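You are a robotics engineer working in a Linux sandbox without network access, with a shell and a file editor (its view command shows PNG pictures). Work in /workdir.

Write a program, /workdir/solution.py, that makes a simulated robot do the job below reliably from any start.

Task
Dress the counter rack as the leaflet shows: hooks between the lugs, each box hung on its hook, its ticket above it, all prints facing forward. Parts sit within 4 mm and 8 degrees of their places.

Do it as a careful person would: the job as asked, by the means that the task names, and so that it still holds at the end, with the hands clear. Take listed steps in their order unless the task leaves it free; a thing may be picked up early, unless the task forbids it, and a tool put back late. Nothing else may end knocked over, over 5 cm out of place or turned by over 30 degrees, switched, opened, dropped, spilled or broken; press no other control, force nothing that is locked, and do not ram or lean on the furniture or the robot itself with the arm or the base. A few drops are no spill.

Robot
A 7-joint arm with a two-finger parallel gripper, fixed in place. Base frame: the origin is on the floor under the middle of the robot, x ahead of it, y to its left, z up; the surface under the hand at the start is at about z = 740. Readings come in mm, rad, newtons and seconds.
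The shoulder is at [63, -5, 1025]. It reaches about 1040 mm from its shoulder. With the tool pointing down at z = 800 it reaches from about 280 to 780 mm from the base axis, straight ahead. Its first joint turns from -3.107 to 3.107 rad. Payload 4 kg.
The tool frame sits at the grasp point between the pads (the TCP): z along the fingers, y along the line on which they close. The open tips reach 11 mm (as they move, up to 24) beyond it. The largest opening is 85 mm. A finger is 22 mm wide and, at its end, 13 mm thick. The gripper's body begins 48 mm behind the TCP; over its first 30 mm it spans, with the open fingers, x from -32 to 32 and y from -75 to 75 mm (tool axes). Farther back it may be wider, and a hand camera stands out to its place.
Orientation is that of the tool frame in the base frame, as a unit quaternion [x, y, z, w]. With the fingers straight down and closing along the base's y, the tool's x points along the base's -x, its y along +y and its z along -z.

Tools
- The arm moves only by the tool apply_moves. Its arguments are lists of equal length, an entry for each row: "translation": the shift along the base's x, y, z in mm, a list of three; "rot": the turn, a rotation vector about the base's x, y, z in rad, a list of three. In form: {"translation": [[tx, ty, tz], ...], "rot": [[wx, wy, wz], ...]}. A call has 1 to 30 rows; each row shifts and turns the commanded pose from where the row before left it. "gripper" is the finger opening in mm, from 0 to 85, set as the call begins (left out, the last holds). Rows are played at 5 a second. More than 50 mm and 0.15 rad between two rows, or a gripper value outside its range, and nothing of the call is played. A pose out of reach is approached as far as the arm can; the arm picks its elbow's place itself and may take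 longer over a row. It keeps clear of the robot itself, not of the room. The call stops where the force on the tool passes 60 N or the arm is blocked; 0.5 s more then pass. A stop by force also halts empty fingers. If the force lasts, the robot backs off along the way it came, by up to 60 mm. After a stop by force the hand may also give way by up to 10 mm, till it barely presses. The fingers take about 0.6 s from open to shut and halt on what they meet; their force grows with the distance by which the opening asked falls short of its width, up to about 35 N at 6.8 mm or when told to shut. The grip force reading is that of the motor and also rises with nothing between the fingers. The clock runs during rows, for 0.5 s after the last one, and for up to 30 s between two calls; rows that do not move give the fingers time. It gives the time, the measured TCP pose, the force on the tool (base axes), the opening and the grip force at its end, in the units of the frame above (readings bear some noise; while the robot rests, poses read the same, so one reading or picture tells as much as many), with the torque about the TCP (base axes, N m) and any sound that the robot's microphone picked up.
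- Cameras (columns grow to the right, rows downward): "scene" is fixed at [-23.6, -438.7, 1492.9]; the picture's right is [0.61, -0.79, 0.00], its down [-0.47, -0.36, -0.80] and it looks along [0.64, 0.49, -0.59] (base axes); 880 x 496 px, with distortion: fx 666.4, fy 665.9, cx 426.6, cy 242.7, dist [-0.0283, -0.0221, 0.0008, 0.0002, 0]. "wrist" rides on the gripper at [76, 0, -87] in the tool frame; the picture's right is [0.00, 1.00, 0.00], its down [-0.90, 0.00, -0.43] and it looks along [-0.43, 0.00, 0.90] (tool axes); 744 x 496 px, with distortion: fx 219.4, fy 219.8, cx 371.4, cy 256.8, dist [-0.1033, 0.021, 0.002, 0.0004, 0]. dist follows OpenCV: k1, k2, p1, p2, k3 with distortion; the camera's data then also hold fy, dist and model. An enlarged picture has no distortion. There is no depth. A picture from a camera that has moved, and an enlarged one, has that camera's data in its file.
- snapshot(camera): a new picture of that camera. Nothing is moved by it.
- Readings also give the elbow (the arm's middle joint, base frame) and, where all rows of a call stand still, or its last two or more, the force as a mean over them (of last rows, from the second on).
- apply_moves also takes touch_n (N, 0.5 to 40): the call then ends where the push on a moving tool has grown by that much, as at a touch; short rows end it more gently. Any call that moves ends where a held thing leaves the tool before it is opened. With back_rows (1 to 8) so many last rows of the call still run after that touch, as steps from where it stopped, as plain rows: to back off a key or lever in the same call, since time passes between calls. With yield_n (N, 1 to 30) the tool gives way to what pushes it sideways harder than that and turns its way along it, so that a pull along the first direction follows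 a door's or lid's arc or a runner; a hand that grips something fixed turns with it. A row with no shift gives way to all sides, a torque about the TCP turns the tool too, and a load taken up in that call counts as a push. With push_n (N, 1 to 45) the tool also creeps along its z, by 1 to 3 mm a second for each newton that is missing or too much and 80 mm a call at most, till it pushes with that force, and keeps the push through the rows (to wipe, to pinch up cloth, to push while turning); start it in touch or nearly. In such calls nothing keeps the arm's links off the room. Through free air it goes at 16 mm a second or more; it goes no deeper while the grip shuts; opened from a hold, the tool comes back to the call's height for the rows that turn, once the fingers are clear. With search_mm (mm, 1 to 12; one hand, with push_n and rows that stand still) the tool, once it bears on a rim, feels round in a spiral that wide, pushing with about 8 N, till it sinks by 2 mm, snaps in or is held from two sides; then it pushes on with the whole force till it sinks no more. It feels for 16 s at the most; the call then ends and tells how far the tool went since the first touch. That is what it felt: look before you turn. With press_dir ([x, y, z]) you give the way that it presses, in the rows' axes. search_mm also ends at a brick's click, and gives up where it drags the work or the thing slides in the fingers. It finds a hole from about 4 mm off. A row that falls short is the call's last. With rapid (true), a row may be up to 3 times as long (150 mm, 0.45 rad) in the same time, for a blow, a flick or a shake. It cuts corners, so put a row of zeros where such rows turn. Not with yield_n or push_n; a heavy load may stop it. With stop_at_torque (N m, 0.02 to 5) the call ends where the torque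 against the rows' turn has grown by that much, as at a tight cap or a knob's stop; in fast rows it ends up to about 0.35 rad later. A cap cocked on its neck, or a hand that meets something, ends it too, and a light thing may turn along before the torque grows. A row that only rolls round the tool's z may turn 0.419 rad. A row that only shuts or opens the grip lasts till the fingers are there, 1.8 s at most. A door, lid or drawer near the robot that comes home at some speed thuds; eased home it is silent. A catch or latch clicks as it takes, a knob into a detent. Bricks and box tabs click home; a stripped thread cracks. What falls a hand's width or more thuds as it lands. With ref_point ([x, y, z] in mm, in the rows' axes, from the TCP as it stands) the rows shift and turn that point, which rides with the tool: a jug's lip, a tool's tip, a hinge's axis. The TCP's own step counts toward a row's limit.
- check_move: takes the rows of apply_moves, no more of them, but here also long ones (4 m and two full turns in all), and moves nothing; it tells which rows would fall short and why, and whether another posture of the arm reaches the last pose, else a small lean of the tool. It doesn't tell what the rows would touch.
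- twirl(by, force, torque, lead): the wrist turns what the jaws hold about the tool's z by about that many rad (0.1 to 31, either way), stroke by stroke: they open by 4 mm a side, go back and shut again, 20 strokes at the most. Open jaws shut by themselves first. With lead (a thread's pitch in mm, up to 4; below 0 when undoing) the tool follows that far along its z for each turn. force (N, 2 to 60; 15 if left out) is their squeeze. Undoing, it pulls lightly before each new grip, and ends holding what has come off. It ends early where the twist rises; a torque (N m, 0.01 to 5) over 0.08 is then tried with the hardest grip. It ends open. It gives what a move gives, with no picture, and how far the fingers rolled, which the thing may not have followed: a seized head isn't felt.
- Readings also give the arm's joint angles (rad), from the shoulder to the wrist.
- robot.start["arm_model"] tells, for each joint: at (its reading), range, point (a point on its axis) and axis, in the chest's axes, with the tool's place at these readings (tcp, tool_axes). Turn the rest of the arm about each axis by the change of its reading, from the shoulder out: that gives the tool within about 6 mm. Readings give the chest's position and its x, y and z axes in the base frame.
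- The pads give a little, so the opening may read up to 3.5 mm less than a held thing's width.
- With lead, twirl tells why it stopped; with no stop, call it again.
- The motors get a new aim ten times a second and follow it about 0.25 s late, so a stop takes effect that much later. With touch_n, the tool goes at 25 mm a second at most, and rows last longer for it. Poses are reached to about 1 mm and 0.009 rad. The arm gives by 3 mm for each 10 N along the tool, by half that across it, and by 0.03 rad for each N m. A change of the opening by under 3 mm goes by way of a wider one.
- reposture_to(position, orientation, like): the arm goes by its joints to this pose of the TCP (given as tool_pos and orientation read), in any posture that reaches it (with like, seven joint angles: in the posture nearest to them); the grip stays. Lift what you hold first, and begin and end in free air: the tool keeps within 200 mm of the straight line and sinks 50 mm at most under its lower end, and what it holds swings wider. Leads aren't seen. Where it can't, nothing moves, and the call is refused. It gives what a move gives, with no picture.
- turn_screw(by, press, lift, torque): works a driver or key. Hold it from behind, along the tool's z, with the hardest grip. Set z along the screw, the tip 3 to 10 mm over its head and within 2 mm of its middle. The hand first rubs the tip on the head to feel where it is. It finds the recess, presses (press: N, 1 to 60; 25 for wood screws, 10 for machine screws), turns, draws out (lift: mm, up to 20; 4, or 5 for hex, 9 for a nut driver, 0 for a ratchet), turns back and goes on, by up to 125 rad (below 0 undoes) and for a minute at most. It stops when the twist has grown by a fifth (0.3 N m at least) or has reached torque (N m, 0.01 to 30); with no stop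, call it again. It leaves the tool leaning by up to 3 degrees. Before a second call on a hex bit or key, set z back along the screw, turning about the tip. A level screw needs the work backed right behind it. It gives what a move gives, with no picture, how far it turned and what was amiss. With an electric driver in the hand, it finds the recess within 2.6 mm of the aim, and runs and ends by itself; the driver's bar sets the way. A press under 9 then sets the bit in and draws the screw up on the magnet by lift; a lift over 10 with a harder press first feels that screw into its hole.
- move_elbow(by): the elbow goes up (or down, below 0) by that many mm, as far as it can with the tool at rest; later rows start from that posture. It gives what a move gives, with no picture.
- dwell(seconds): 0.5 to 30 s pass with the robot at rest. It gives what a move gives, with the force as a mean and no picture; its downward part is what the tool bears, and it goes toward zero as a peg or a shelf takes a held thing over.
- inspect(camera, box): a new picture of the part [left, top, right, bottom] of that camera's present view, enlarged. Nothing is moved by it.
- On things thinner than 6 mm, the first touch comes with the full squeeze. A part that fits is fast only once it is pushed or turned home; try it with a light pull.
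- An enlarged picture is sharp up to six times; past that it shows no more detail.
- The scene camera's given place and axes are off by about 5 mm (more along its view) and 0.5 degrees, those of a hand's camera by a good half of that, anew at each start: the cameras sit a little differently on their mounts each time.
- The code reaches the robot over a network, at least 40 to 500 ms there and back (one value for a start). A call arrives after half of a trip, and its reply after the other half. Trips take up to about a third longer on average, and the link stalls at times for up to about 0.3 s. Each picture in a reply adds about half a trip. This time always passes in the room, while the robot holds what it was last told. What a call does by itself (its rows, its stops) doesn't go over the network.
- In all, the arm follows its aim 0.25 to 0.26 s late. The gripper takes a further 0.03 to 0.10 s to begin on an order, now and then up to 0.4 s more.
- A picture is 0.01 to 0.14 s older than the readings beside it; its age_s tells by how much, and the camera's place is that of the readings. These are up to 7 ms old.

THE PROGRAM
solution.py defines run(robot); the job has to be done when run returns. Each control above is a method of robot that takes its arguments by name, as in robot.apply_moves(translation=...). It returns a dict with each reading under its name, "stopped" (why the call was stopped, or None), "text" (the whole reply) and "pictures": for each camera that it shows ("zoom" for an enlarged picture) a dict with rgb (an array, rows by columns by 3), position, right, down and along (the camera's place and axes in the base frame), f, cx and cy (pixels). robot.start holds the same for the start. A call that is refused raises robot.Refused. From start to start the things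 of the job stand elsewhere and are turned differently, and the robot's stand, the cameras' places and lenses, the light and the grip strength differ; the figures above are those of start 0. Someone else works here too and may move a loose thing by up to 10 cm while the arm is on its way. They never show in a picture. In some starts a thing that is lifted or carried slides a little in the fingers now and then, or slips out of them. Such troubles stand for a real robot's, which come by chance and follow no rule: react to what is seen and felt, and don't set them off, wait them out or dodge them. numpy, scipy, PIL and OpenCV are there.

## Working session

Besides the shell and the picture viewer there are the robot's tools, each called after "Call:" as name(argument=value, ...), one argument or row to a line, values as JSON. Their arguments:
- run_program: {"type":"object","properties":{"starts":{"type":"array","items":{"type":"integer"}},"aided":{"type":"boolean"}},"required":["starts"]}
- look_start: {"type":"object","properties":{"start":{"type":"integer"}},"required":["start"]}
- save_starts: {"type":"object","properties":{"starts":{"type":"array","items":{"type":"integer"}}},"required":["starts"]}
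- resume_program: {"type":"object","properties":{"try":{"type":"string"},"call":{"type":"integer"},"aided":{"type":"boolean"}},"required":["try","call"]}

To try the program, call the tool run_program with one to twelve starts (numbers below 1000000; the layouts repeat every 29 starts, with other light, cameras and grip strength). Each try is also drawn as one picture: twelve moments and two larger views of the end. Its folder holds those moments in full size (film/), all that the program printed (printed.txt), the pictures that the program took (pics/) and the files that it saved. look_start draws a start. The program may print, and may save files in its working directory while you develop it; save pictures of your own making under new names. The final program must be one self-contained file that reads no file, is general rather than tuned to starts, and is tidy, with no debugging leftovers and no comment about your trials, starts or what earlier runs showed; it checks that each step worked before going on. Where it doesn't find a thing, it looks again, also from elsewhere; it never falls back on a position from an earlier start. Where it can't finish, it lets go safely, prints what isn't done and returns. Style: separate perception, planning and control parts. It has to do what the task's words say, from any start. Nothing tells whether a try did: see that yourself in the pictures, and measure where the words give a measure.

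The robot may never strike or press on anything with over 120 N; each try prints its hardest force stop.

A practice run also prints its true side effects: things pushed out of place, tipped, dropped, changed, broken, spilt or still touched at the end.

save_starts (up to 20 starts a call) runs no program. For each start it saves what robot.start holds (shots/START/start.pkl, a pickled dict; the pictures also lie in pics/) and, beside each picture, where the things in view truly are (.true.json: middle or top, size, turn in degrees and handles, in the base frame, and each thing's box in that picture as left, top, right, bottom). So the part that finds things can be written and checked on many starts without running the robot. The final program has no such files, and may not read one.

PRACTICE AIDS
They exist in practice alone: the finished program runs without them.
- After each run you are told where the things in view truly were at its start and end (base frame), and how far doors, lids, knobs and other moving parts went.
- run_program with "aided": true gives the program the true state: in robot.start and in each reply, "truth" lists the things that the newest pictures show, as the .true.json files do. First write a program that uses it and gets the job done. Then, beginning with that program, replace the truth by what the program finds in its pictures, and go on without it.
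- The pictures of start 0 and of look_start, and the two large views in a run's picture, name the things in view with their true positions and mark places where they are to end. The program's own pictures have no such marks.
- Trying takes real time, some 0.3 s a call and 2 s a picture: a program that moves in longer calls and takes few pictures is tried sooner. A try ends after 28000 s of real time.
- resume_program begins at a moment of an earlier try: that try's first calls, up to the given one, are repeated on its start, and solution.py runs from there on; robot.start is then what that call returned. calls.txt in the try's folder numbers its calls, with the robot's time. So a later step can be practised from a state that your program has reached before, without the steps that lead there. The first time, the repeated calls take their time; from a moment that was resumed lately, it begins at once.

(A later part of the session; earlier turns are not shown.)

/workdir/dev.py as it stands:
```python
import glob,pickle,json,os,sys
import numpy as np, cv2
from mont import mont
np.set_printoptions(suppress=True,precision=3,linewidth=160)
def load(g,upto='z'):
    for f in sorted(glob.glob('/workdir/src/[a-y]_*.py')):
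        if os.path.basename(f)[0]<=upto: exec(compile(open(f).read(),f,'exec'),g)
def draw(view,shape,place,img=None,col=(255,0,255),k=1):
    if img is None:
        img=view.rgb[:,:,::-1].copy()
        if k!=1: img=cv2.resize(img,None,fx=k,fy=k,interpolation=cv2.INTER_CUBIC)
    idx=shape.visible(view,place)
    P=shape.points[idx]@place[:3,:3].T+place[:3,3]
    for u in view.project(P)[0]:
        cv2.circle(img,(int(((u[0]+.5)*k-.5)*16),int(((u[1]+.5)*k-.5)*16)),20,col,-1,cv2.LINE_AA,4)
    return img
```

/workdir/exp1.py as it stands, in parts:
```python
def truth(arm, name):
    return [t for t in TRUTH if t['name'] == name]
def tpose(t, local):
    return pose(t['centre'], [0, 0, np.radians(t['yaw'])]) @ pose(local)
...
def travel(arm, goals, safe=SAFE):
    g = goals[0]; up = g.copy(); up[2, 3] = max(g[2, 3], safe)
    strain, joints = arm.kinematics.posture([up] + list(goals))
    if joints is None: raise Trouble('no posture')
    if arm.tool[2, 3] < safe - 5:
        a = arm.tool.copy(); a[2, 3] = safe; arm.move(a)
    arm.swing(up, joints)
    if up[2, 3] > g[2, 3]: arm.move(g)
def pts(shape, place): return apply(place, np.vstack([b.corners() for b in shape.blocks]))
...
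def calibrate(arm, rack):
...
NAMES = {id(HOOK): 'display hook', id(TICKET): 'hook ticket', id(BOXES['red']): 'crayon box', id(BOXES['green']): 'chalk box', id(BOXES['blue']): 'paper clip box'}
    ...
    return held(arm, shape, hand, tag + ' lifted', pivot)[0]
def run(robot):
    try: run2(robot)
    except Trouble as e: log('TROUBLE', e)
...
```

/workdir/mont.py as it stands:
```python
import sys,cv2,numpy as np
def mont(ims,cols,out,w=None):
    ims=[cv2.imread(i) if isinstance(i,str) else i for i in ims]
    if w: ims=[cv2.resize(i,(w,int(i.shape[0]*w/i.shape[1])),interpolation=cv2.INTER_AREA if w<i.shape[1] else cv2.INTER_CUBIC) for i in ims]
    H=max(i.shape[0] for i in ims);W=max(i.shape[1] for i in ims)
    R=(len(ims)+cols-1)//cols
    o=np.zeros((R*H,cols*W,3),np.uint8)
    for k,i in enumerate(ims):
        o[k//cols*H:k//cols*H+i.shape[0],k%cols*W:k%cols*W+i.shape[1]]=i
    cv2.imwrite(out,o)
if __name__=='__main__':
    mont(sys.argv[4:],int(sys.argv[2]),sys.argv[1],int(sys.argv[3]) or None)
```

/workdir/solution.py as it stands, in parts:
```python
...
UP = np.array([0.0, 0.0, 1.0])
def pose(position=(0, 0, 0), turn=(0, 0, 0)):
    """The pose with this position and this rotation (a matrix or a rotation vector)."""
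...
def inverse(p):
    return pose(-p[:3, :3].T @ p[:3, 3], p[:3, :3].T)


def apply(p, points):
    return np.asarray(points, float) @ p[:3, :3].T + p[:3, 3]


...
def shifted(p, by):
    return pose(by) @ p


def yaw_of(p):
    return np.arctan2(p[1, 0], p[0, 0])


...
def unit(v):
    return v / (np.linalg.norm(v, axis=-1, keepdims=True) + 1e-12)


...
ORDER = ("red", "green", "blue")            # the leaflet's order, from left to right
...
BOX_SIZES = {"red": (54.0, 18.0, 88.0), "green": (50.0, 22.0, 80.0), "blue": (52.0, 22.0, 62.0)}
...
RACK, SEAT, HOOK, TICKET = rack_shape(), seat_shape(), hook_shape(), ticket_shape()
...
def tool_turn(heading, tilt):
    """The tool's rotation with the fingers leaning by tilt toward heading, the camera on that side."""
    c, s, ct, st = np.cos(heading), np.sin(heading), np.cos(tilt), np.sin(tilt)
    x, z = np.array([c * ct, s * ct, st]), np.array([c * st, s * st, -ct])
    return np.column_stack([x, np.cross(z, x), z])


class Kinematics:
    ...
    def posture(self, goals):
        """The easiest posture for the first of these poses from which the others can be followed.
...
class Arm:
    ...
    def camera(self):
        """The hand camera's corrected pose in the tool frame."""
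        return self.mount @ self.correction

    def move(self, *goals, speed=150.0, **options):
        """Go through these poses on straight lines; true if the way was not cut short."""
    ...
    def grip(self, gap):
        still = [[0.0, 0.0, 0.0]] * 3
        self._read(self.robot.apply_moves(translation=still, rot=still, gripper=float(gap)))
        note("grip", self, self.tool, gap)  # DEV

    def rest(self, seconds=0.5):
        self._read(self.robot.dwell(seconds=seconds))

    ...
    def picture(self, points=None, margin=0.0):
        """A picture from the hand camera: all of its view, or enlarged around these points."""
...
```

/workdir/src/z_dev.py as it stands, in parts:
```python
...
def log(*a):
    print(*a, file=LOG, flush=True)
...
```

View /workdir/tmp/m.jpg

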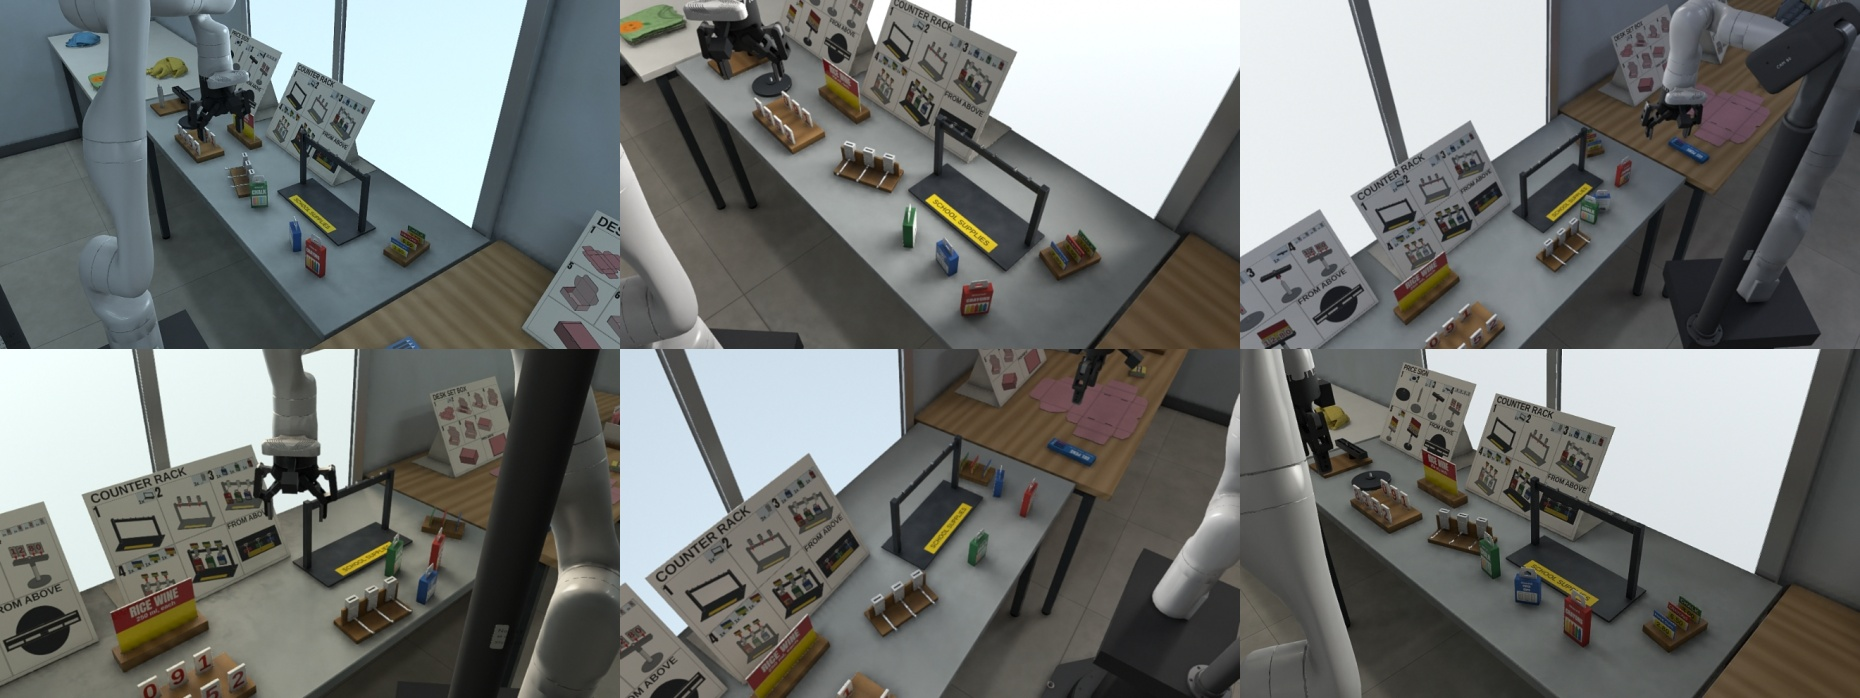

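```bash
cd /workdir && python3 - <<'E'
s=open('exp1.py').read()
head=s[:s.index('def run(robot):')]
open('exp2.py','w').write(head+'''
def look_at(arm, point, heading, slant, distance):
    R = tool_turn(heading, slant + 0.15)
    way = np.array([np.cos(heading) * np.sin(slant), np.sin(heading) * np.sin(slant), -np.cos(slant)])
    return pose(np.array(point) - distance * way - R @ arm.camera[:3, 3], R)
def survey(arm, rack):
    for x in (-300, -150, 0, 150, 300):
        p = apply(rack, (x, -110, 0))
        try: travel(arm, [look_at(arm, p, yaw_of(rack) + np.pi / 2, .3, 430)], 1000)
        except Trouble: travel(arm, [look_at(arm, p, np.arctan2(p[1], p[0]), .45, 430)], 1000)
        arm.rest(); arm.picture(apply(rack, [(x + a, b, 0) for a in (-200, 200) for b in (-280, 110)])); log('SURVEY')
def run(robot):
    try: run2(robot)
    except Trouble as e: log('TROUBLE', e)
def run2(robot):
    global TRUTH
    arm = Arm(robot); TRUTH = list(robot.start['truth'])
    dice = np.random.default_rng(int(robot.start['tool_pos'][0] * 10) % 1000)
    c = np.mean([t['centre'] for t in TRUTH if 'box' in t['name']], 0)
    if not truth(arm, 'counter rack'):
        travel(arm, [pose([*(c[:2] * 1.0), 1100], tool_turn(np.arctan2(c[1], c[0]), .4))]); TRUTH += [t for t in robot.snapshot(camera='wrist')['truth'] if t['name'] == 'counter rack']
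    rack = calibrate(arm, tpose(truth(arm, 'counter rack')[0], (0, 22.5, -95)))
    log('RACK', rack.tolist())
    survey(arm, rack)
    def everything():
        p = apply(rack, (0, -110, 0)); travel(arm, [look_at(arm, p, yaw_of(rack) + np.pi / 2, .15, 520)], 1100); arm.rest(); arm.picture(); return arm.seen
    T = everything()
    for t in T:
        old = [o for o in TRUTH if o['name'] == t['name']]
        if len(old) < (3 if t['name'] in ('display hook', 'hook ticket') else 1) and all(o['centre'] != t['centre'] for o in old): TRUTH.append(t)
    jobs = []
    for t in truth(arm, 'display hook'):
        p = tpose(t, (0, 31.8, 9))
        jobs.append((p, [pose((0, 0, 20), tool_turn(h, tl)) for h in (0, np.pi) for tl in (0.0, .3)] + [pose((0, -9, 28), tool_turn(np.pi / 2, .6))], 15, 'hook'))
    for colour, name in zip(ORDER, ('crayon box', 'chalk box', 'paper clip box')):
        w, d, h = BOX_SIZES[colour]
        jobs.append((tpose(truth(arm, name)[0], (0, 0, (h + 26) / 2 - 26)), [pose((0, 0, -9), tool_turn(hh, .2)) for hh in (np.pi / 2, -np.pi / 2)], w, colour))
    for t in sorted(truth(arm, 'hook ticket'), key=lambda t: np.hypot(*t['centre'][:2])):
        jobs.append((tpose(t, (0, 0, -11)), [pose((0, -3, 28), tool_turn(np.pi / 2, tl)) for tl in (.4, .6)], 54, 'ticket'))
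    spots = [(-90, -20), (-200, -20), (60, -200), (-60, -120), (120, -110), (-120, -200), (200, -200), (90, -60), (0, -130)]
    for (p, grasps, w, tag), spot in zip(jobs, spots):
        best = min(grasps, key=lambda g: arm.kinematics.posture([shifted(p @ g, 100 * UP), p @ g])[0] + .1 * grasps.index(g))
        g = p @ best
        try:
            travel(arm, [shifted(g, 60 * UP), g], 960); arm.grip(min(85, w + 18)); arm.move(g, speed=60); arm.grip(0)
            arm.move(shifted(g, 60 * UP)); log(tag, 'gap', arm.gap, 'joints', arm.joints)
            if tag == 'hook': arm.rest(); arm.picture(pts(HOOK, arm.tool @ inverse(best)), 10)
            q = apply(rack, (*spot, 0)); q[2] = 740 + (255 if tag in ('hook', 'ticket') else dice.uniform(170, 250))
            up = arm.tool.copy(); up[2, 3] = q[2] - 10; arm.move(up)
            end = pose(q, tool_turn(yaw_of(rack) + np.pi / 2, .3)) if tag != 'hook' else pose(q, arm.tool[:3, :3])
            way = unit(q - arm.tool[:3, 3]); arm.move(shifted(end, -60 * way)); log('joints', arm.joints)
            arm.move(end, gripper=85.0); arm.rest(1)
            a = arm.tool.copy(); a[2, 3] = 1040; arm.move(a)
        except Trouble as e: log('TROUBLE', tag, e)
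    survey(arm, rack)
    for t in everything():
        if t['name'] in NAMES.values():
            log('DROPPED', t['name'], apply(inverse(rack), t['centre']), t['yaw'], t['tilt'], t['size'])
            p = np.array(t['centre'], float); h = np.arctan2(p[1], p[0])
            for dh, sl in ((-.7, .45), (.7, .45)):
                try: travel(arm, [look_at(arm, p, h + dh, sl, 330 if abs(apply(inverse(rack), p)[1]) > 110 else 400)], 1000); arm.rest(); arm.picture([p], 70)
                except Trouble: pass
''')
E
cat src/[a-y]_*.py src/z_dev.py exp2.py > solution.py && python3 -c "import ast;ast.parse(open('/workdir/solution.py').read())"
```

```text
(no output)
```

Call:
run_program(
  starts=[0,9,10,11],
  aided=true,
)

```text
start 0: the program crashed; ended at 63 s after 31 calls; force stops 0; side effects: none; picture: runs/011_start0/film.png
truly, at the start (base frame, mm): display hook middle [578.0, 370.0, 787.0], turned -86.0 degrees; crayon box middle [618.0, -196.0, 797.0], turned -47.0 degrees; hook ticket middle [733.0, -241.0, 770.0], turned -114.0 degrees; display hook middle [581.0, 316.0, 787.0], turned -86.0 degrees; chalk box middle [522.0, 117.0, 793.0], turned 42.0 degrees; hook ticket middle [763.0, -255.0, 770.0], turned -114.0 degrees; display hook middle [585.0, 262.0, 787.0], turned -86.0 degrees; paper clip box middle [448.0, -50.0, 784.0], turned -100.0 degrees; hook ticket middle [698.0, -226.0, 770.0], turned -114.0 degrees; hook holder middle [600.0, 317.0, 768.0], turned -86.0 degrees; number two tile middle [480.0, 527.0, 776.0], turned -90.0 degrees; number one tile middle [552.0, 553.0, 776.0], turned -90.0 degrees; number five tile middle [480.0, 579.0, 776.0], turned -90.0 degrees; number nine tile middle [552.0, 605.0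, 776.0], turned -90.0 degrees; number three tile middle [480.0, 631.0, 776.0], turned -90.0 degrees; tile holder middle [516.0, 605.0, 750.0], turned -90.0 degrees
truly, at the end (base frame, mm): display hook middle [578.0, 370.0, 787.0], turned -86.0 degrees; crayon box middle [618.0, -196.0, 797.0], turned -47.0 degrees; hook ticket middle [733.0, -241.0, 770.0], turned -114.0 degrees; display hook middle [581.0, 316.0, 787.0], turned -86.0 degrees; chalk box middle [522.0, 117.0, 793.0], turned 42.0 degrees; hook ticket middle [763.0, -255.0, 770.0], turned -114.0 degrees; display hook middle [585.0, 262.0, 787.0], turned -86.0 degrees; paper clip box middle [448.0, -50.0, 784.0], turned -100.0 degrees; hook ticket middle [698.0, -226.0, 770.0], turned -114.0 degrees; counter rack middle [669.0, 45.0, 835.0], turned -90.0 degrees
Traceback (most recent call last):
  File "solution.py", line 704, in run
    try: run2(robot)
         ~~~~^^^^^^^
  File "solution.py", line 733, in run2
    best = min(grasps, key=lambda g: arm.kinematics.posture([shifted(p @ g, 100 * UP), p @ g])[0] + .1 * grasps.index(g))
  File "solution.py", line 733, in <lambda>
    best = min(grasps, key=lambda g: arm.kinematics.posture([shifted(p @ g, 100 * UP), p @ g])[0] + .1 * grasps.index(g))
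                                                                                                         ~~~~~~~~~~~~^^^
ValueError: The truth value of an array with more than one element is ambiguous. Use a.any() or a.all()

start 9: the program crashed; ended at 64 s after 31 calls; force stops 0; side effects: none; picture: runs/011_start9/film.png
truly, at the start (base frame, mm): display hook middle [171.0, 535.0, 787.0], turned -46.0 degrees; crayon box middle [494.0, 287.0, 797.0], turned -52.0 degrees; hook ticket middle [692.0, 375.0, 770.0], turned -71.0 degrees; display hook middle [208.0, 496.0, 787.0], turned -46.0 degrees; chalk box middle [334.0, 421.0, 793.0], turned -122.0 degrees; hook ticket middle [724.0, 386.0, 770.0], turned -71.0 degrees; display hook middle [246.0, 457.0, 787.0], turned -46.0 degrees; paper clip box middle [377.0, 378.0, 784.0], turned 89.0 degrees; hook ticket middle [656.0, 362.0, 770.0], turned -71.0 degrees
truly, at the end (base frame, mm): display hook middle [171.0, 535.0, 787.0], turned -46.0 degrees; crayon box middle [494.0, 287.0, 797.0], turned -52.0 degrees; hook ticket middle [692.0, 375.0, 770.0], turned -71.0 degrees; display hook middle [208.0, 496.0, 787.0], turned -46.0 degrees; chalk box middle [334.0, 421.0, 793.0], turned -122.0 degrees; hook ticket middle [724.0, 386.0, 770.0], turned -71.0 degrees; display hook middle [246.0, 457.0, 787.0], turned -46.0 degrees; paper clip box middle [377.0, 378.0, 784.0], turned 89.0 degrees; hook ticket middle [656.0, 362.0, 770.0], turned -71.0 degrees; counter rack middle [441.0, 505.0, 835.0], turned -45.0 degrees; hook holder middle [222.0, 509.0, 768.0], turned -46.0 degrees
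Traceback (most recent call last):
  File "solution.py", line 704, in run
    try: run2(robot)
         ~~~~^^^^^^^
  File "solution.py", line 733, in run2
    best = min(grasps, key=lambda g: arm.kinematics.posture([shifted(p @ g, 100 * UP), p @ g])[0] + .1 * grasps.index(g))
  File "solution.py", line 733, in <lambda>
    best = min(grasps, key=lambda g: arm.kinematics.posture([shifted(p @ g, 100 * UP), p @ g])[0] + .1 * grasps.index(g))
                                                                                                         ~~~~~~~~~~~~^^^
ValueError: The truth value of an array with more than one element is ambiguous. Use a.any() or a.all()

start 10: the program crashed; ended at 58 s after 31 calls; force stops 0; side effects: none; picture: runs/011_start10/film.png
truly, at the start (base frame, mm): display hook middle [281.0, 282.0, 787.0], turned -49.0 degrees; crayon box middle [526.0, 97.0, 797.0], turned -24.0 degrees; hook ticket middle [720.0, 43.0, 770.0], turned -19.0 degrees; display hook middle [316.0, 241.0, 787.0], turned -49.0 degrees; chalk box middle [505.0, 200.0, 793.0], turned -26.0 degrees; hook ticket middle [731.0, 75.0, 770.0], turned -19.0 degrees; display hook middle [352.0, 200.0, 787.0], turned -49.0 degrees; paper clip box middle [413.0, 133.0, 784.0], turned -33.0 degrees; hook ticket middle [708.0, 7.0, 770.0], turned -19.0 degrees; hook holder middle [331.0, 254.0, 768.0], turned -49.0 degrees; number two tile middle [108.0, 500.0, 776.0], turned -45.0 degrees; number one tile middle [141.0, 569.0, 776.0], turned -45.0 degrees; rice wine card middle [221.0, 680.0, 805.0], turned -45.0 degrees; number five tile middle [71.0, 537.0, 776.0], turned -45.0 degrees; leaflet middle [464.0, 670.0, 873.0], turned -44.0 degrees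; number nine tile middle [104.0, 606.0, 776.0], turned -45.0 degrees
truly, at the end (base frame, mm): display hook middle [281.0, 282.0, 787.0], turned -49.0 degrees; crayon box middle [526.0, 97.0, 797.0], turned -24.0 degrees; hook ticket middle [720.0, 43.0, 770.0], turned -19.0 degrees; display hook middle [316.0, 241.0, 787.0], turned -49.0 degrees; chalk box middle [505.0, 200.0, 793.0], turned -26.0 degrees; hook ticket middle [731.0, 75.0, 770.0], turned -19.0 degrees; display hook middle [352.0, 200.0, 787.0], turned -49.0 degrees; paper clip box middle [413.0, 133.0, 784.0], turned -33.0 degrees; hook ticket middle [708.0, 7.0, 770.0], turned -19.0 degrees; hook holder middle [331.0, 254.0, 768.0], turned -49.0 degrees; counter rack middle [582.0, 292.0, 835.0], turned -45.0 degrees
Traceback (most recent call last):
  File "solution.py", line 704, in run
    try: run2(robot)
         ~~~~^^^^^^^
  File "solution.py", line 733, in run2
    best = min(grasps, key=lambda g: arm.kinematics.posture([shifted(p @ g, 100 * UP), p @ g])[0] + .1 * grasps.index(g))
  File "solution.py", line 733, in <lambda>
    best = min(grasps, key=lambda g: arm.kinematics.posture([shifted(p @ g, 100 * UP), p @ g])[0] + .1 * grasps.index(g))
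                                                                                                         ~~~~~~~~~~~~^^^
ValueError: The truth value of an array with more than one element is ambiguous. Use a.any() or a.all()

start 11: the program crashed; ended at 63 s after 30 calls; force stops 0; side effects: none; picture: runs/011_start11/film.png
truly, at the start (base frame, mm): display hook middle [574.0, 342.0, 787.0], turned -109.0 degrees; crayon box middle [550.0, -146.0, 797.0], turned -35.0 degrees; hook ticket middle [663.0, -231.0, 770.0], turned -73.0 degrees; display hook middle [556.0, 291.0, 787.0], turned -109.0 degrees; chalk box middle [499.0, 96.0, 793.0], turned -42.0 degrees; hook ticket middle [695.0, -221.0, 770.0], turned -73.0 degrees; display hook middle [538.0, 240.0, 787.0], turned -109.0 degrees; paper clip box middle [496.0, -17.0, 784.0], turned -113.0 degrees; hook ticket middle [626.0, -242.0, 770.0], turned -73.0 degrees; pen carton middle [465.0, -495.0, 748.0], turned -6.0 degrees; ticket holder middle [662.0, -231.0, 749.0], turned -73.0 degrees
truly, at the end (base frame, mm): display hook middle [574.0, 342.0, 787.0], turned -109.0 degrees; crayon box middle [550.0, -146.0, 797.0], turned -35.0 degrees; hook ticket middle [663.0, -231.0, 770.0], turned -73.0 degrees; display hook middle [556.0, 291.0, 787.0], turned -109.0 degrees; chalk box middle [499.0, 96.0, 793.0], turned -42.0 degrees; hook ticket middle [695.0, -221.0, 770.0], turned -73.0 degrees; display hook middle [538.0, 240.0, 787.0], turned -109.0 degrees; paper clip box middle [496.0, -17.0, 784.0], turned -113.0 degrees; hook ticket middle [626.0, -242.0, 770.0], turned -73.0 degrees; counter rack middle [669.0, -5.0, 835.0], turned -90.0 degrees
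Traceback (most recent call last):
  File "solution.py", line 704, in run
    try: run2(robot)
         ~~~~^^^^^^^
  File "solution.py", line 733, in run2
    best = min(grasps, key=lambda g: arm.kinematics.posture([shifted(p @ g, 100 * UP), p @ g])[0] + .1 * grasps.index(g))
  File "solution.py", line 733, in <lambda>
    best = min(grasps, key=lambda g: arm.kinematics.posture([shifted(p @ g, 100 * UP), p @ g])[0] + .1 * grasps.index(g))
                                                                                                         ~~~~~~~~~~~~^^^
ValueError: The truth value of an array with more than one element is ambiguous. Use a.any() or a.all()
```

```bash
cd /workdir && sed -i 's/best = min(grasps, key=lambda g: arm.kinematics.posture(\[shifted(p @ g, 100 \* UP), p @ g\])\[0\] + .1 \* grasps.index(g))/best = grasps[int(np.argmin([arm.kinematics.posture([shifted(p @ g, 100 * UP), p @ g])[0] + .1 * i for i, g in enumerate(grasps)]))]/' exp2.py && cat src/[a-y]_*.py src/z_dev.py exp2.py > solution.py && grep -n "best = " exp2.py; python3 -m pyflakes solution.py 2>&1 | head -3
```

```text
106:        best = grasps[int(np.argmin([arm.kinematics.posture([shifted(p @ g, 100 * UP), p @ g])[0] + .1 * i for i, g in enumerate(grasps)]))]
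python3.13: No module named pyflakes
```

Call:
run_program(
  starts=[0],
  aided=true,
)

```text
start 0: the program ran to its end; ended at 517 s after 230 calls; force stops 0; side effects: hung box red was dropped, not set down; hung box green was dropped, not set down; hung box blue was dropped, not set down; picture: runs/012_start0/film.png
truly, at the start (base frame, mm): display hook middle [578.0, 370.0, 787.0], turned -86.0 degrees; crayon box middle [618.0, -196.0, 797.0], turned -47.0 degrees; hook ticket middle [733.0, -241.0, 770.0], turned -114.0 degrees; display hook middle [581.0, 316.0, 787.0], turned -86.0 degrees; chalk box middle [522.0, 117.0, 793.0], turned 42.0 degrees; hook ticket middle [763.0, -255.0, 770.0], turned -114.0 degrees; display hook middle [585.0, 262.0, 787.0], turned -86.0 degrees; paper clip box middle [448.0, -50.0, 784.0], turned -100.0 degrees; hook ticket middle [698.0, -226.0, 770.0], turned -114.0 degrees; hook holder middle [600.0, 317.0, 768.0], turned -86.0 degrees; number two tile middle [480.0, 527.0, 776.0], turned -90.0 degrees; number one tile middle [552.0, 553.0, 776.0], turned -90.0 degrees; number five tile middle [480.0, 579.0, 776.0], turned -90.0 degrees; number nine tile middle [552.0, 605.0, 776.0], turned -90.0 degrees; number three tile middle [480.0, 631.0, 776.0], turned -90.0 degrees; tile holder middle [516.0, 605.0, 750.0], turned -90.0 degrees
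truly, at the end (base frame, mm): display hook middle [637.0, 178.0, 781.0], turned -83.0 degrees; crayon box middle [469.0, 52.0, 749.0], turned -96.0 degrees; hook ticket middle [453.0, -108.0, 741.0], turned -53.0 degrees; display hook middle [732.0, 295.0, 779.0], turned -90.0 degrees; chalk box middle [613.0, 49.0, 774.0], turned -1.0 degrees; hook ticket middle [574.0, -41.0, 745.0], turned -122.0 degrees; display hook middle [630.0, 102.0, 752.0], turned -90.0 degrees; paper clip box middle [541.0, 110.0, 751.0], turned -90.0 degrees; hook ticket middle [611.0, -198.0, 741.0], turned -106.0 degrees; pen carton middle [465.0, -445.0, 748.0], turned -6.0 degrees; ticket holder middle [731.0, -240.0, 749.0], turned -114.0 degrees; counter rack middle [669.0, 45.0, 835.0], turned -90.0 degrees
```

```bash
cd /workdir && grep -E "DROPPED|TROUBLE|joints|gap [0-9.]+ joints" runs/012_start0/log.txt | cut -c1-150; cat >> dev.py <<'E'
def views_of(run):
    out={}
    with open(f'/workdir/runs/{run}/views.pkl','rb') as f:
        while True:
            try: d=pickle.load(f)
            except EOFError: break
            d['pic']['rgb']=cv2.imdecode(d['pic']['rgb'],1); out[d['n']]=d
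    return out
E
cat > tmp/sheet.py <<'E'
import sys; sys.path.insert(0,'/workdir')
from dev import *
V=views_of(sys.argv[1]); cols,w=int(sys.argv[2]),int(sys.argv[3]); ims=[]
for n in eval(sys.argv[4]):
    if n in V:
        i=V[n]['pic']['rgb'][:,:,::-1].copy(); cv2.putText(i,str(n),(5,30),0,1,(0,255,255),2); ims.append(i)
mont(ims,cols,'/workdir/tmp/m.jpg',w); print(len(V),'ok')
E
python3 tmp/sheet.py 012_start0 4 480 "[10,11,12,*range(13,18),*range(19,40,2),20,22,24]"
```

```text
hook gap 14.6 joints [ 0.61  1.01  0.04  0.76 -0.04  1.37 -2.08]
joints [ 0.32  0.83  0.02  0.75 -0.02  1.56 -1.8 ]
hook gap 15.1 joints [ 0.52  0.93  0.01  0.93 -0.02  1.29 -2.01]
joints [ 0.46  0.91 -0.    0.62 -0.01  1.62 -1.97]
hook gap 14.9 joints [ 0.44  0.87  0.01  1.06 -0.01  1.21 -1.93]
joints [ 0.12  0.4   0.06  1.53 -0.03  1.21 -1.55]
red gap 52.4 joints [-0.46  0.76 -0.03  1.31 -0.19  1.    1.28]
joints [ 0.23  0.36  0.17  1.67 -0.05  0.81 -0.04]
green gap 49.1 joints [ 0.12  0.65 -0.03  1.55 -0.17  1.07  2.26]
joints [ 0.36  0.36  0.56  1.76 -0.32  0.79  0.33]
blue gap 51.3 joints [-0.46  0.41 -0.43  2.16  0.46  0.44 -0.51]
joints [-0.11  0.32 -0.53  2.02  0.47  0.61 -0.73]
ticket gap 54.1 joints [-0.32  0.8   0.01  1.41  0.06  0.54 -0.13]
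joints [-0.56  0.37 -0.21  1.64 -0.05  0.86  0.41]
ticket gap 53.8 joints [-0.32  0.87  0.02  1.25  0.04  0.62 -0.11]
joints [-0.28  0.55 -0.14  1.34  0.02  0.96  0.16]
ticket gap 54.6 joints [-0.32  0.95  0.03  1.07  0.01  0.72 -0.09]
joints [-0.11  0.38 -0.14  1.61  0.07  0.85 -0.04]
DROPPED display hook [-133.27  -54.37   40.98] -83.0 20 [26.0, 78.0, 51.0]
DROPPED crayon box [  -7.6  -222.62    8.98] -96.0 90 [54.0, 18.0, 114.0]
DROPPED hook ticket [ 152.36 -238.94    0.98] -53.0 90 [54.0, 3.0, 50.0]
DROPPED display hook [-250.09   40.86   38.98] -90.0 90 [26.0, 78.0, 51.0]
DROPPED chalk box [ -4.32 -78.63  33.98] -1.0 73 [50.0, 22.0, 106.0]
DROPPED hook ticket [  85.6  -117.81    4.98] -122.0 83 [54.0, 3.0, 50.0]
DROPPED display hook [-57.29 -61.52  11.98] -90.0 154 [26.0, 78.0, 51.0]
DROPPED paper clip box [ -65.46 -150.51   10.98] -90.0 90 [52.0, 22.0, 88.0]
DROPPED hook ticket [242.68 -81.12   0.98] -106.0 90 [54.0, 3.0, 50.0]
36 ok
```

View /workdir/tmp/m.jpg

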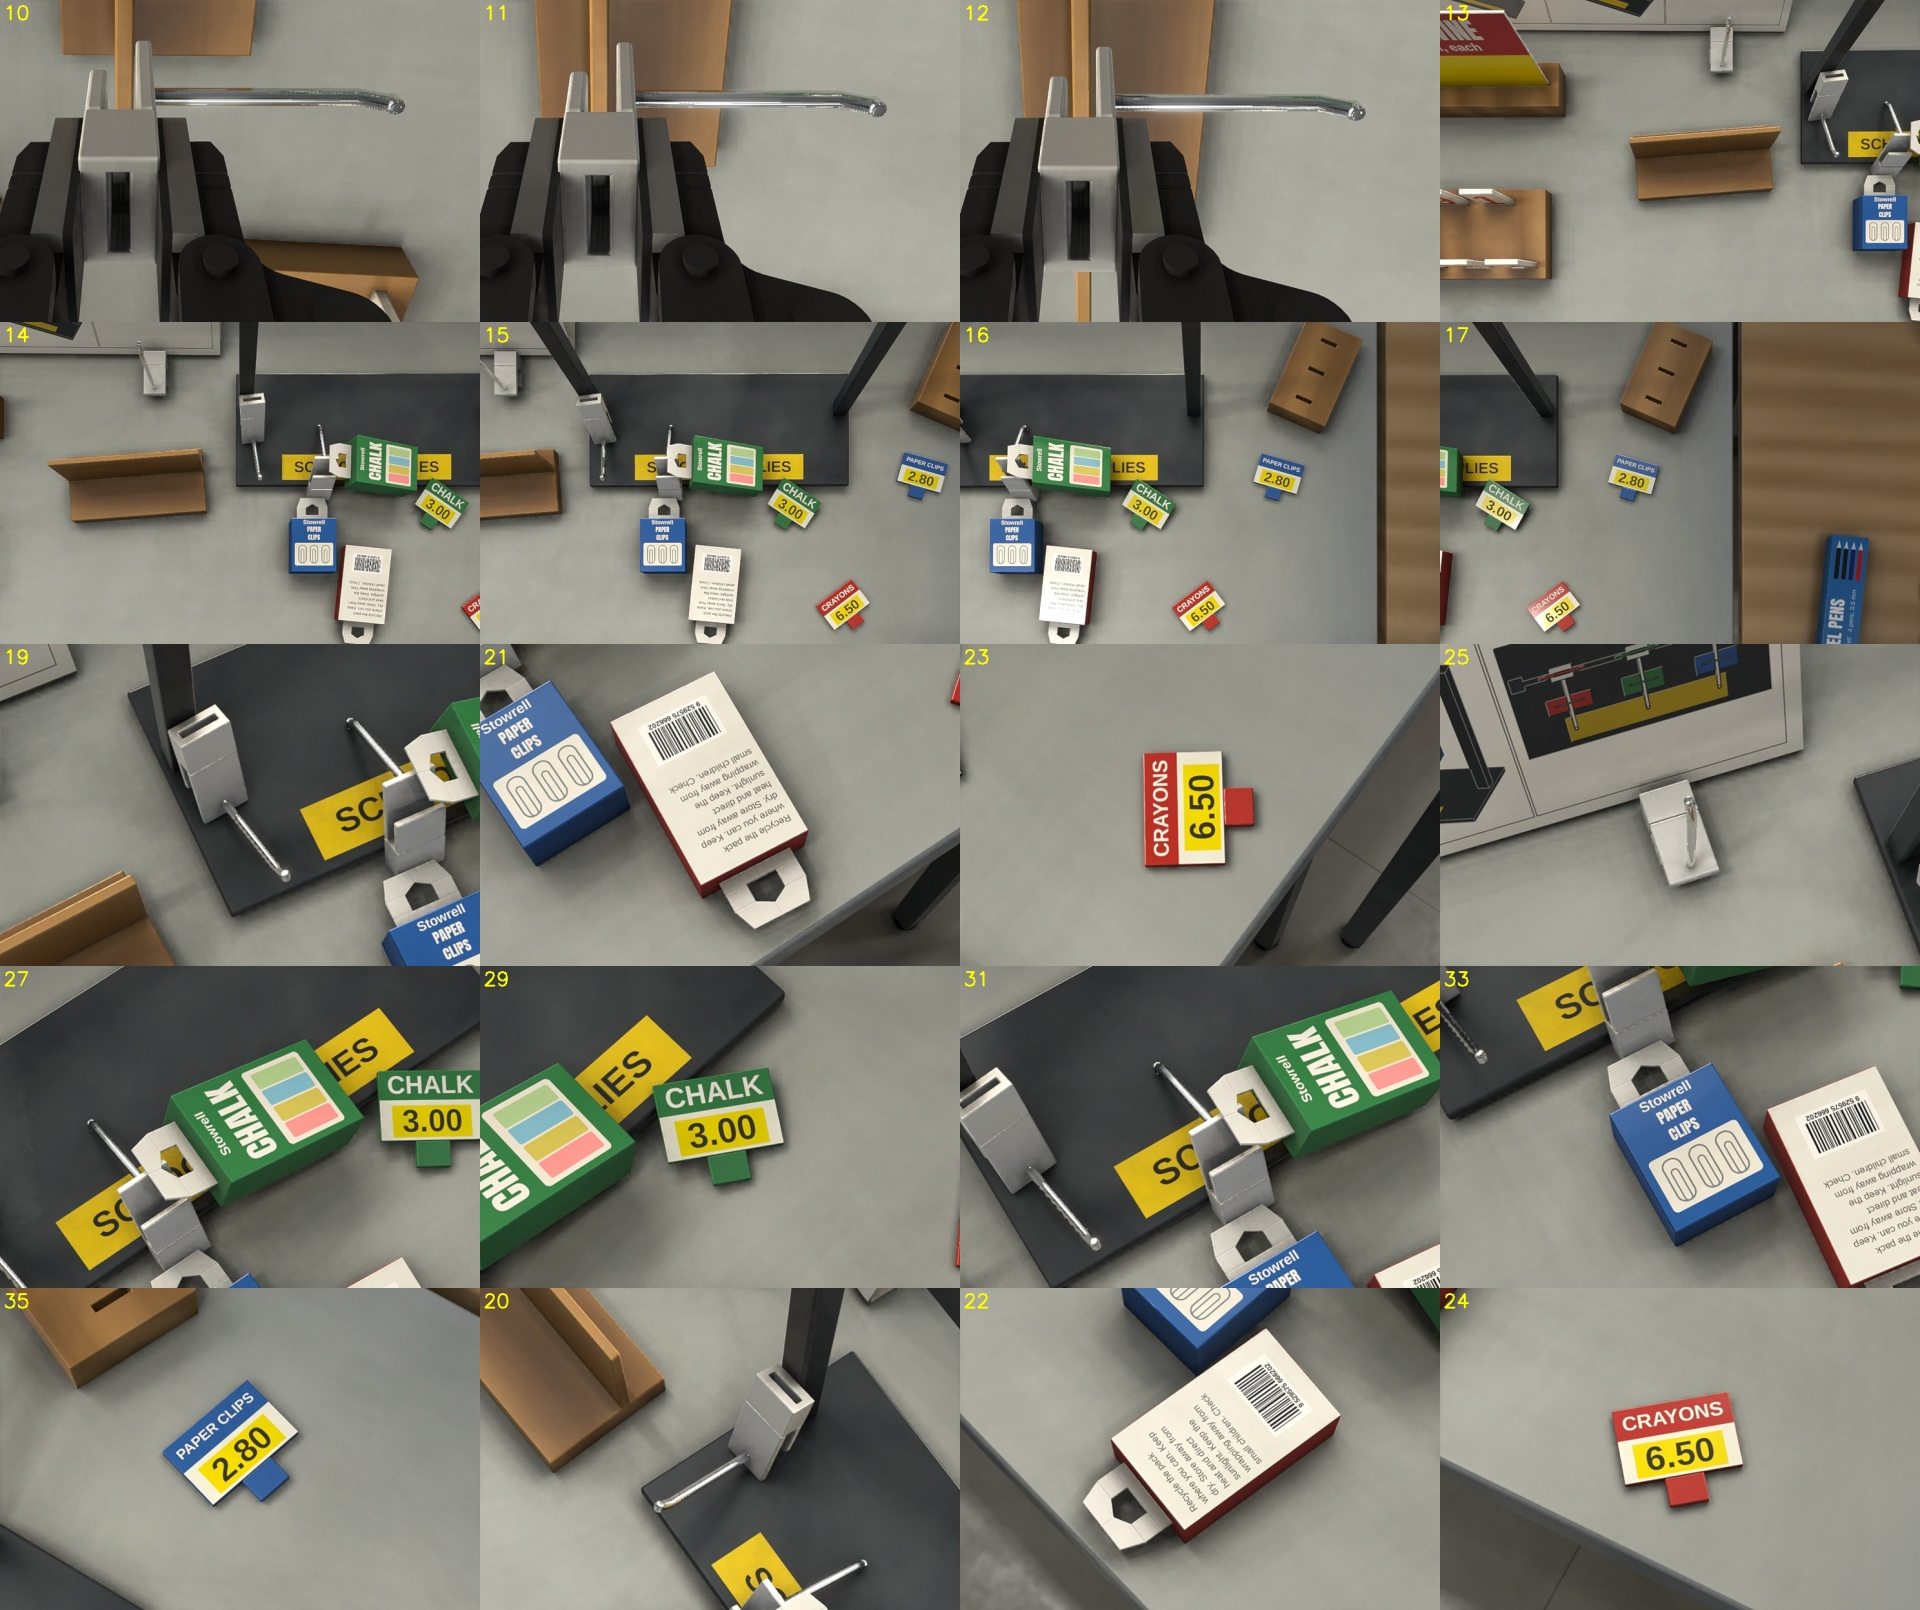

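Call:
run_program(
  starts=[9,10,11],
  aided=true,
)

```text
start 9: the program ran to its end; ended at 443 s after 219 calls; force stops 0; side effects: hung box green was dropped, not set down; hung box blue was dropped, not set down; hung box red was dropped, not set down; picture: runs/013_start9/film.png
truly, at the start (base frame, mm): display hook middle [171.0, 535.0, 787.0], turned -46.0 degrees; crayon box middle [494.0, 287.0, 797.0], turned -52.0 degrees; hook ticket middle [692.0, 375.0, 770.0], turned -71.0 degrees; display hook middle [208.0, 496.0, 787.0], turned -46.0 degrees; chalk box middle [334.0, 421.0, 793.0], turned -122.0 degrees; hook ticket middle [724.0, 386.0, 770.0], turned -71.0 degrees; display hook middle [246.0, 457.0, 787.0], turned -46.0 degrees; paper clip box middle [377.0, 378.0, 784.0], turned 89.0 degrees; hook ticket middle [656.0, 362.0, 770.0], turned -71.0 degrees
truly, at the end (base frame, mm): display hook middle [342.0, 588.0, 787.0], turned -46.0 degrees; crayon box middle [431.0, 478.0, 757.0], turned -60.0 degrees; hook ticket middle [640.0, 380.0, 759.0], turned 75.0 degrees; display hook middle [346.0, 663.0, 753.0], turned -124.0 degrees; chalk box middle [427.0, 426.0, 771.0], turned -3.0 degrees; hook ticket middle [553.0, 284.0, 741.0], turned 60.0 degrees; display hook middle [297.0, 427.0, 779.0], turned 46.0 degrees; paper clip box middle [279.0, 450.0, 799.0], turned -29.0 degrees; hook ticket middle [484.0, 240.0, 741.0], turned -12.0 degrees; pen carton middle [643.0, 14.0, 748.0], turned 39.0 degrees; ticket holder middle [689.0, 374.0, 749.0], turned -71.0 degrees; counter rack middle [441.0, 505.0, 835.0], turned -45.0 degrees

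start 10: the program ran to its end; ended at 456 s after 226 calls; force stops 0; side effects: hung box blue was dropped, not set down; hung box red was dropped, not set down; hung box green was dropped, not set down; picture: runs/013_start10/film.png
truly, at the start (base frame, mm): display hook middle [281.0, 282.0, 787.0], turned -49.0 degrees; crayon box middle [526.0, 97.0, 797.0], turned -24.0 degrees; hook ticket middle [720.0, 43.0, 770.0], turned -19.0 degrees; display hook middle [316.0, 241.0, 787.0], turned -49.0 degrees; chalk box middle [505.0, 200.0, 793.0], turned -26.0 degrees; hook ticket middle [731.0, 75.0, 770.0], turned -19.0 degrees; display hook middle [352.0, 200.0, 787.0], turned -49.0 degrees; paper clip box middle [413.0, 133.0, 784.0], turned -33.0 degrees; hook ticket middle [708.0, 7.0, 770.0], turned -19.0 degrees; hook holder middle [331.0, 254.0, 768.0], turned -49.0 degrees; number two tile middle [108.0, 500.0, 776.0], turned -45.0 degrees; number one tile middle [141.0, 569.0, 776.0], turned -45.0 degrees; rice wine card middle [221.0, 680.0, 805.0], turned -45.0 degrees; number five tile middle [71.0, 537.0, 776.0], turned -45.0 degrees; leaflet middle [464.0, 670.0, 873.0], turned -44.0 degrees; number nine tile middle [104.0, 606.0, 776.0], turned -45.0 degrees
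truly, at the end (base frame, mm): display hook middle [483.0, 365.0, 787.0], turned -49.0 degrees; crayon box middle [396.0, 325.0, 749.0], turned 51.0 degrees; hook ticket middle [767.0, 145.0, 741.0], turned 108.0 degrees; display hook middle [450.0, 421.0, 779.0], turned -49.0 degrees; chalk box middle [605.0, 225.0, 759.0], turned -45.0 degrees; hook ticket middle [536.0, 129.0, 744.0], turned -91.0 degrees; display hook middle [476.0, 198.0, 753.0], turned 45.0 degrees; paper clip box middle [411.0, 149.0, 754.0], turned 13.0 degrees; hook ticket middle [552.0, 149.0, 741.0], turned -68.0 degrees; ticket holder middle [720.0, 41.0, 749.0], turned -20.0 degrees; hook holder middle [331.0, 253.0, 768.0], turned -48.0 degrees; counter rack middle [582.0, 292.0, 835.0], turned -45.0 degrees; pen carton middle [785.0, -198.0, 748.0], turned 39.0 degrees

start 11: the program ran to its end; ended at 507 s after 228 calls; force stops 0; side effects: none; picture: runs/013_start11/film.png
truly, at the start (base frame, mm): display hook middle [574.0, 342.0, 787.0], turned -109.0 degrees; crayon box middle [550.0, -146.0, 797.0], turned -35.0 degrees; hook ticket middle [663.0, -231.0, 770.0], turned -73.0 degrees; display hook middle [556.0, 291.0, 787.0], turned -109.0 degrees; chalk box middle [499.0, 96.0, 793.0], turned -42.0 degrees; hook ticket middle [695.0, -221.0, 770.0], turned -73.0 degrees; display hook middle [538.0, 240.0, 787.0], turned -109.0 degrees; paper clip box middle [496.0, -17.0, 784.0], turned -113.0 degrees; hook ticket middle [626.0, -242.0, 770.0], turned -73.0 degrees; pen carton middle [465.0, -495.0, 748.0], turned -6.0 degrees; ticket holder middle [662.0, -231.0, 749.0], turned -73.0 degrees
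truly, at the end (base frame, mm): display hook middle [655.0, 131.0, 787.0], turned -75.0 degrees; crayon box middle [632.0, -2.0, 757.0], turned -113.0 degrees; hook ticket middle [519.0, -229.0, 741.0], turned -133.0 degrees; display hook middle [664.0, 290.0, 753.0], turned 53.0 degrees; chalk box middle [611.0, -6.0, 781.0], turned -14.0 degrees; hook ticket middle [575.0, -60.0, 768.0], turned -68.0 degrees; display hook middle [630.0, -74.0, 761.0], turned 96.0 degrees; paper clip box middle [556.0, 57.0, 760.0], turned -92.0 degrees; hook ticket middle [630.0, -222.0, 759.0], turned -93.0 degrees; pen carton middle [465.0, -495.0, 748.0], turned -6.0 degrees; ticket holder middle [662.0, -232.0, 749.0], turned -72.0 degrees; counter rack middle [669.0, -5.0, 835.0], turned -90.0 degrees
```

```bash
cd /workdir && for s in 9 10 11; do echo $s; grep -E "DROPPED display|TROUBLE|left the tool" runs/013_start$s/log.txt | cut -c1-120;  done; cat > tmp/sheet2.py <<'E'
import sys,re; sys.path.insert(0,'/workdir')
from dev import *
ims=[]
for run in sys.argv[1:]:
    V=views_of(run); L=open(f'runs/{run}/log.txt').read().split('\n')
    ns=[]
    for i,l in enumerate(L):
        if l.startswith('DROPPED display'):
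            for m in L[i+1:]:
                if m.startswith('DROPPED'): break
                if 'picture' in m: ns.append(int(m.split()[1])); break
    for n in ns+[15]:
        i=V[n]['pic']['rgb'][:,:,::-1].copy(); cv2.putText(i,run[-2:]+' '+str(n),(5,30),0,1,(0,255,255),2); ims.append(i)
mont(ims,4,'/workdir/tmp/m.jpg',480); print('ok')
E
python3 tmp/sheet2.py 013_start9 013_start10 013_start11
```

```text
9
DROPPED display hook [-128.96  -32.91   47.03] -46.0 90 [26.0, 78.0, 51.0]
DROPPED display hook [-179.09   23.02   13.03] -124.0 90 [26.0, 78.0, 51.0]
DROPPED display hook [ -47.13 -178.68   39.03] 46.0 90 [26.0, 78.0, 51.0]
10
DROPPED display hook [-120.92  -41.39   47.02] -49.0 90 [26.0, 78.0, 51.0]
DROPPED display hook [-183.87  -25.17   39.02] -49.0 90 [26.0, 78.0, 51.0]
DROPPED display hook [  -7.7  -164.35   13.02] 45.0 90 [26.0, 78.0, 51.0]
11
DROPPED display hook [-135.66  -36.3    47.07] -75.0 90 [26.0, 78.0, 51.0]
DROPPED display hook [-294.67  -27.31   13.07] 53.0 90 [26.0, 78.0, 51.0]
DROPPED display hook [ 69.34 -61.29  21.07] 96.0 90 [26.0, 78.0, 51.0]
ok
```

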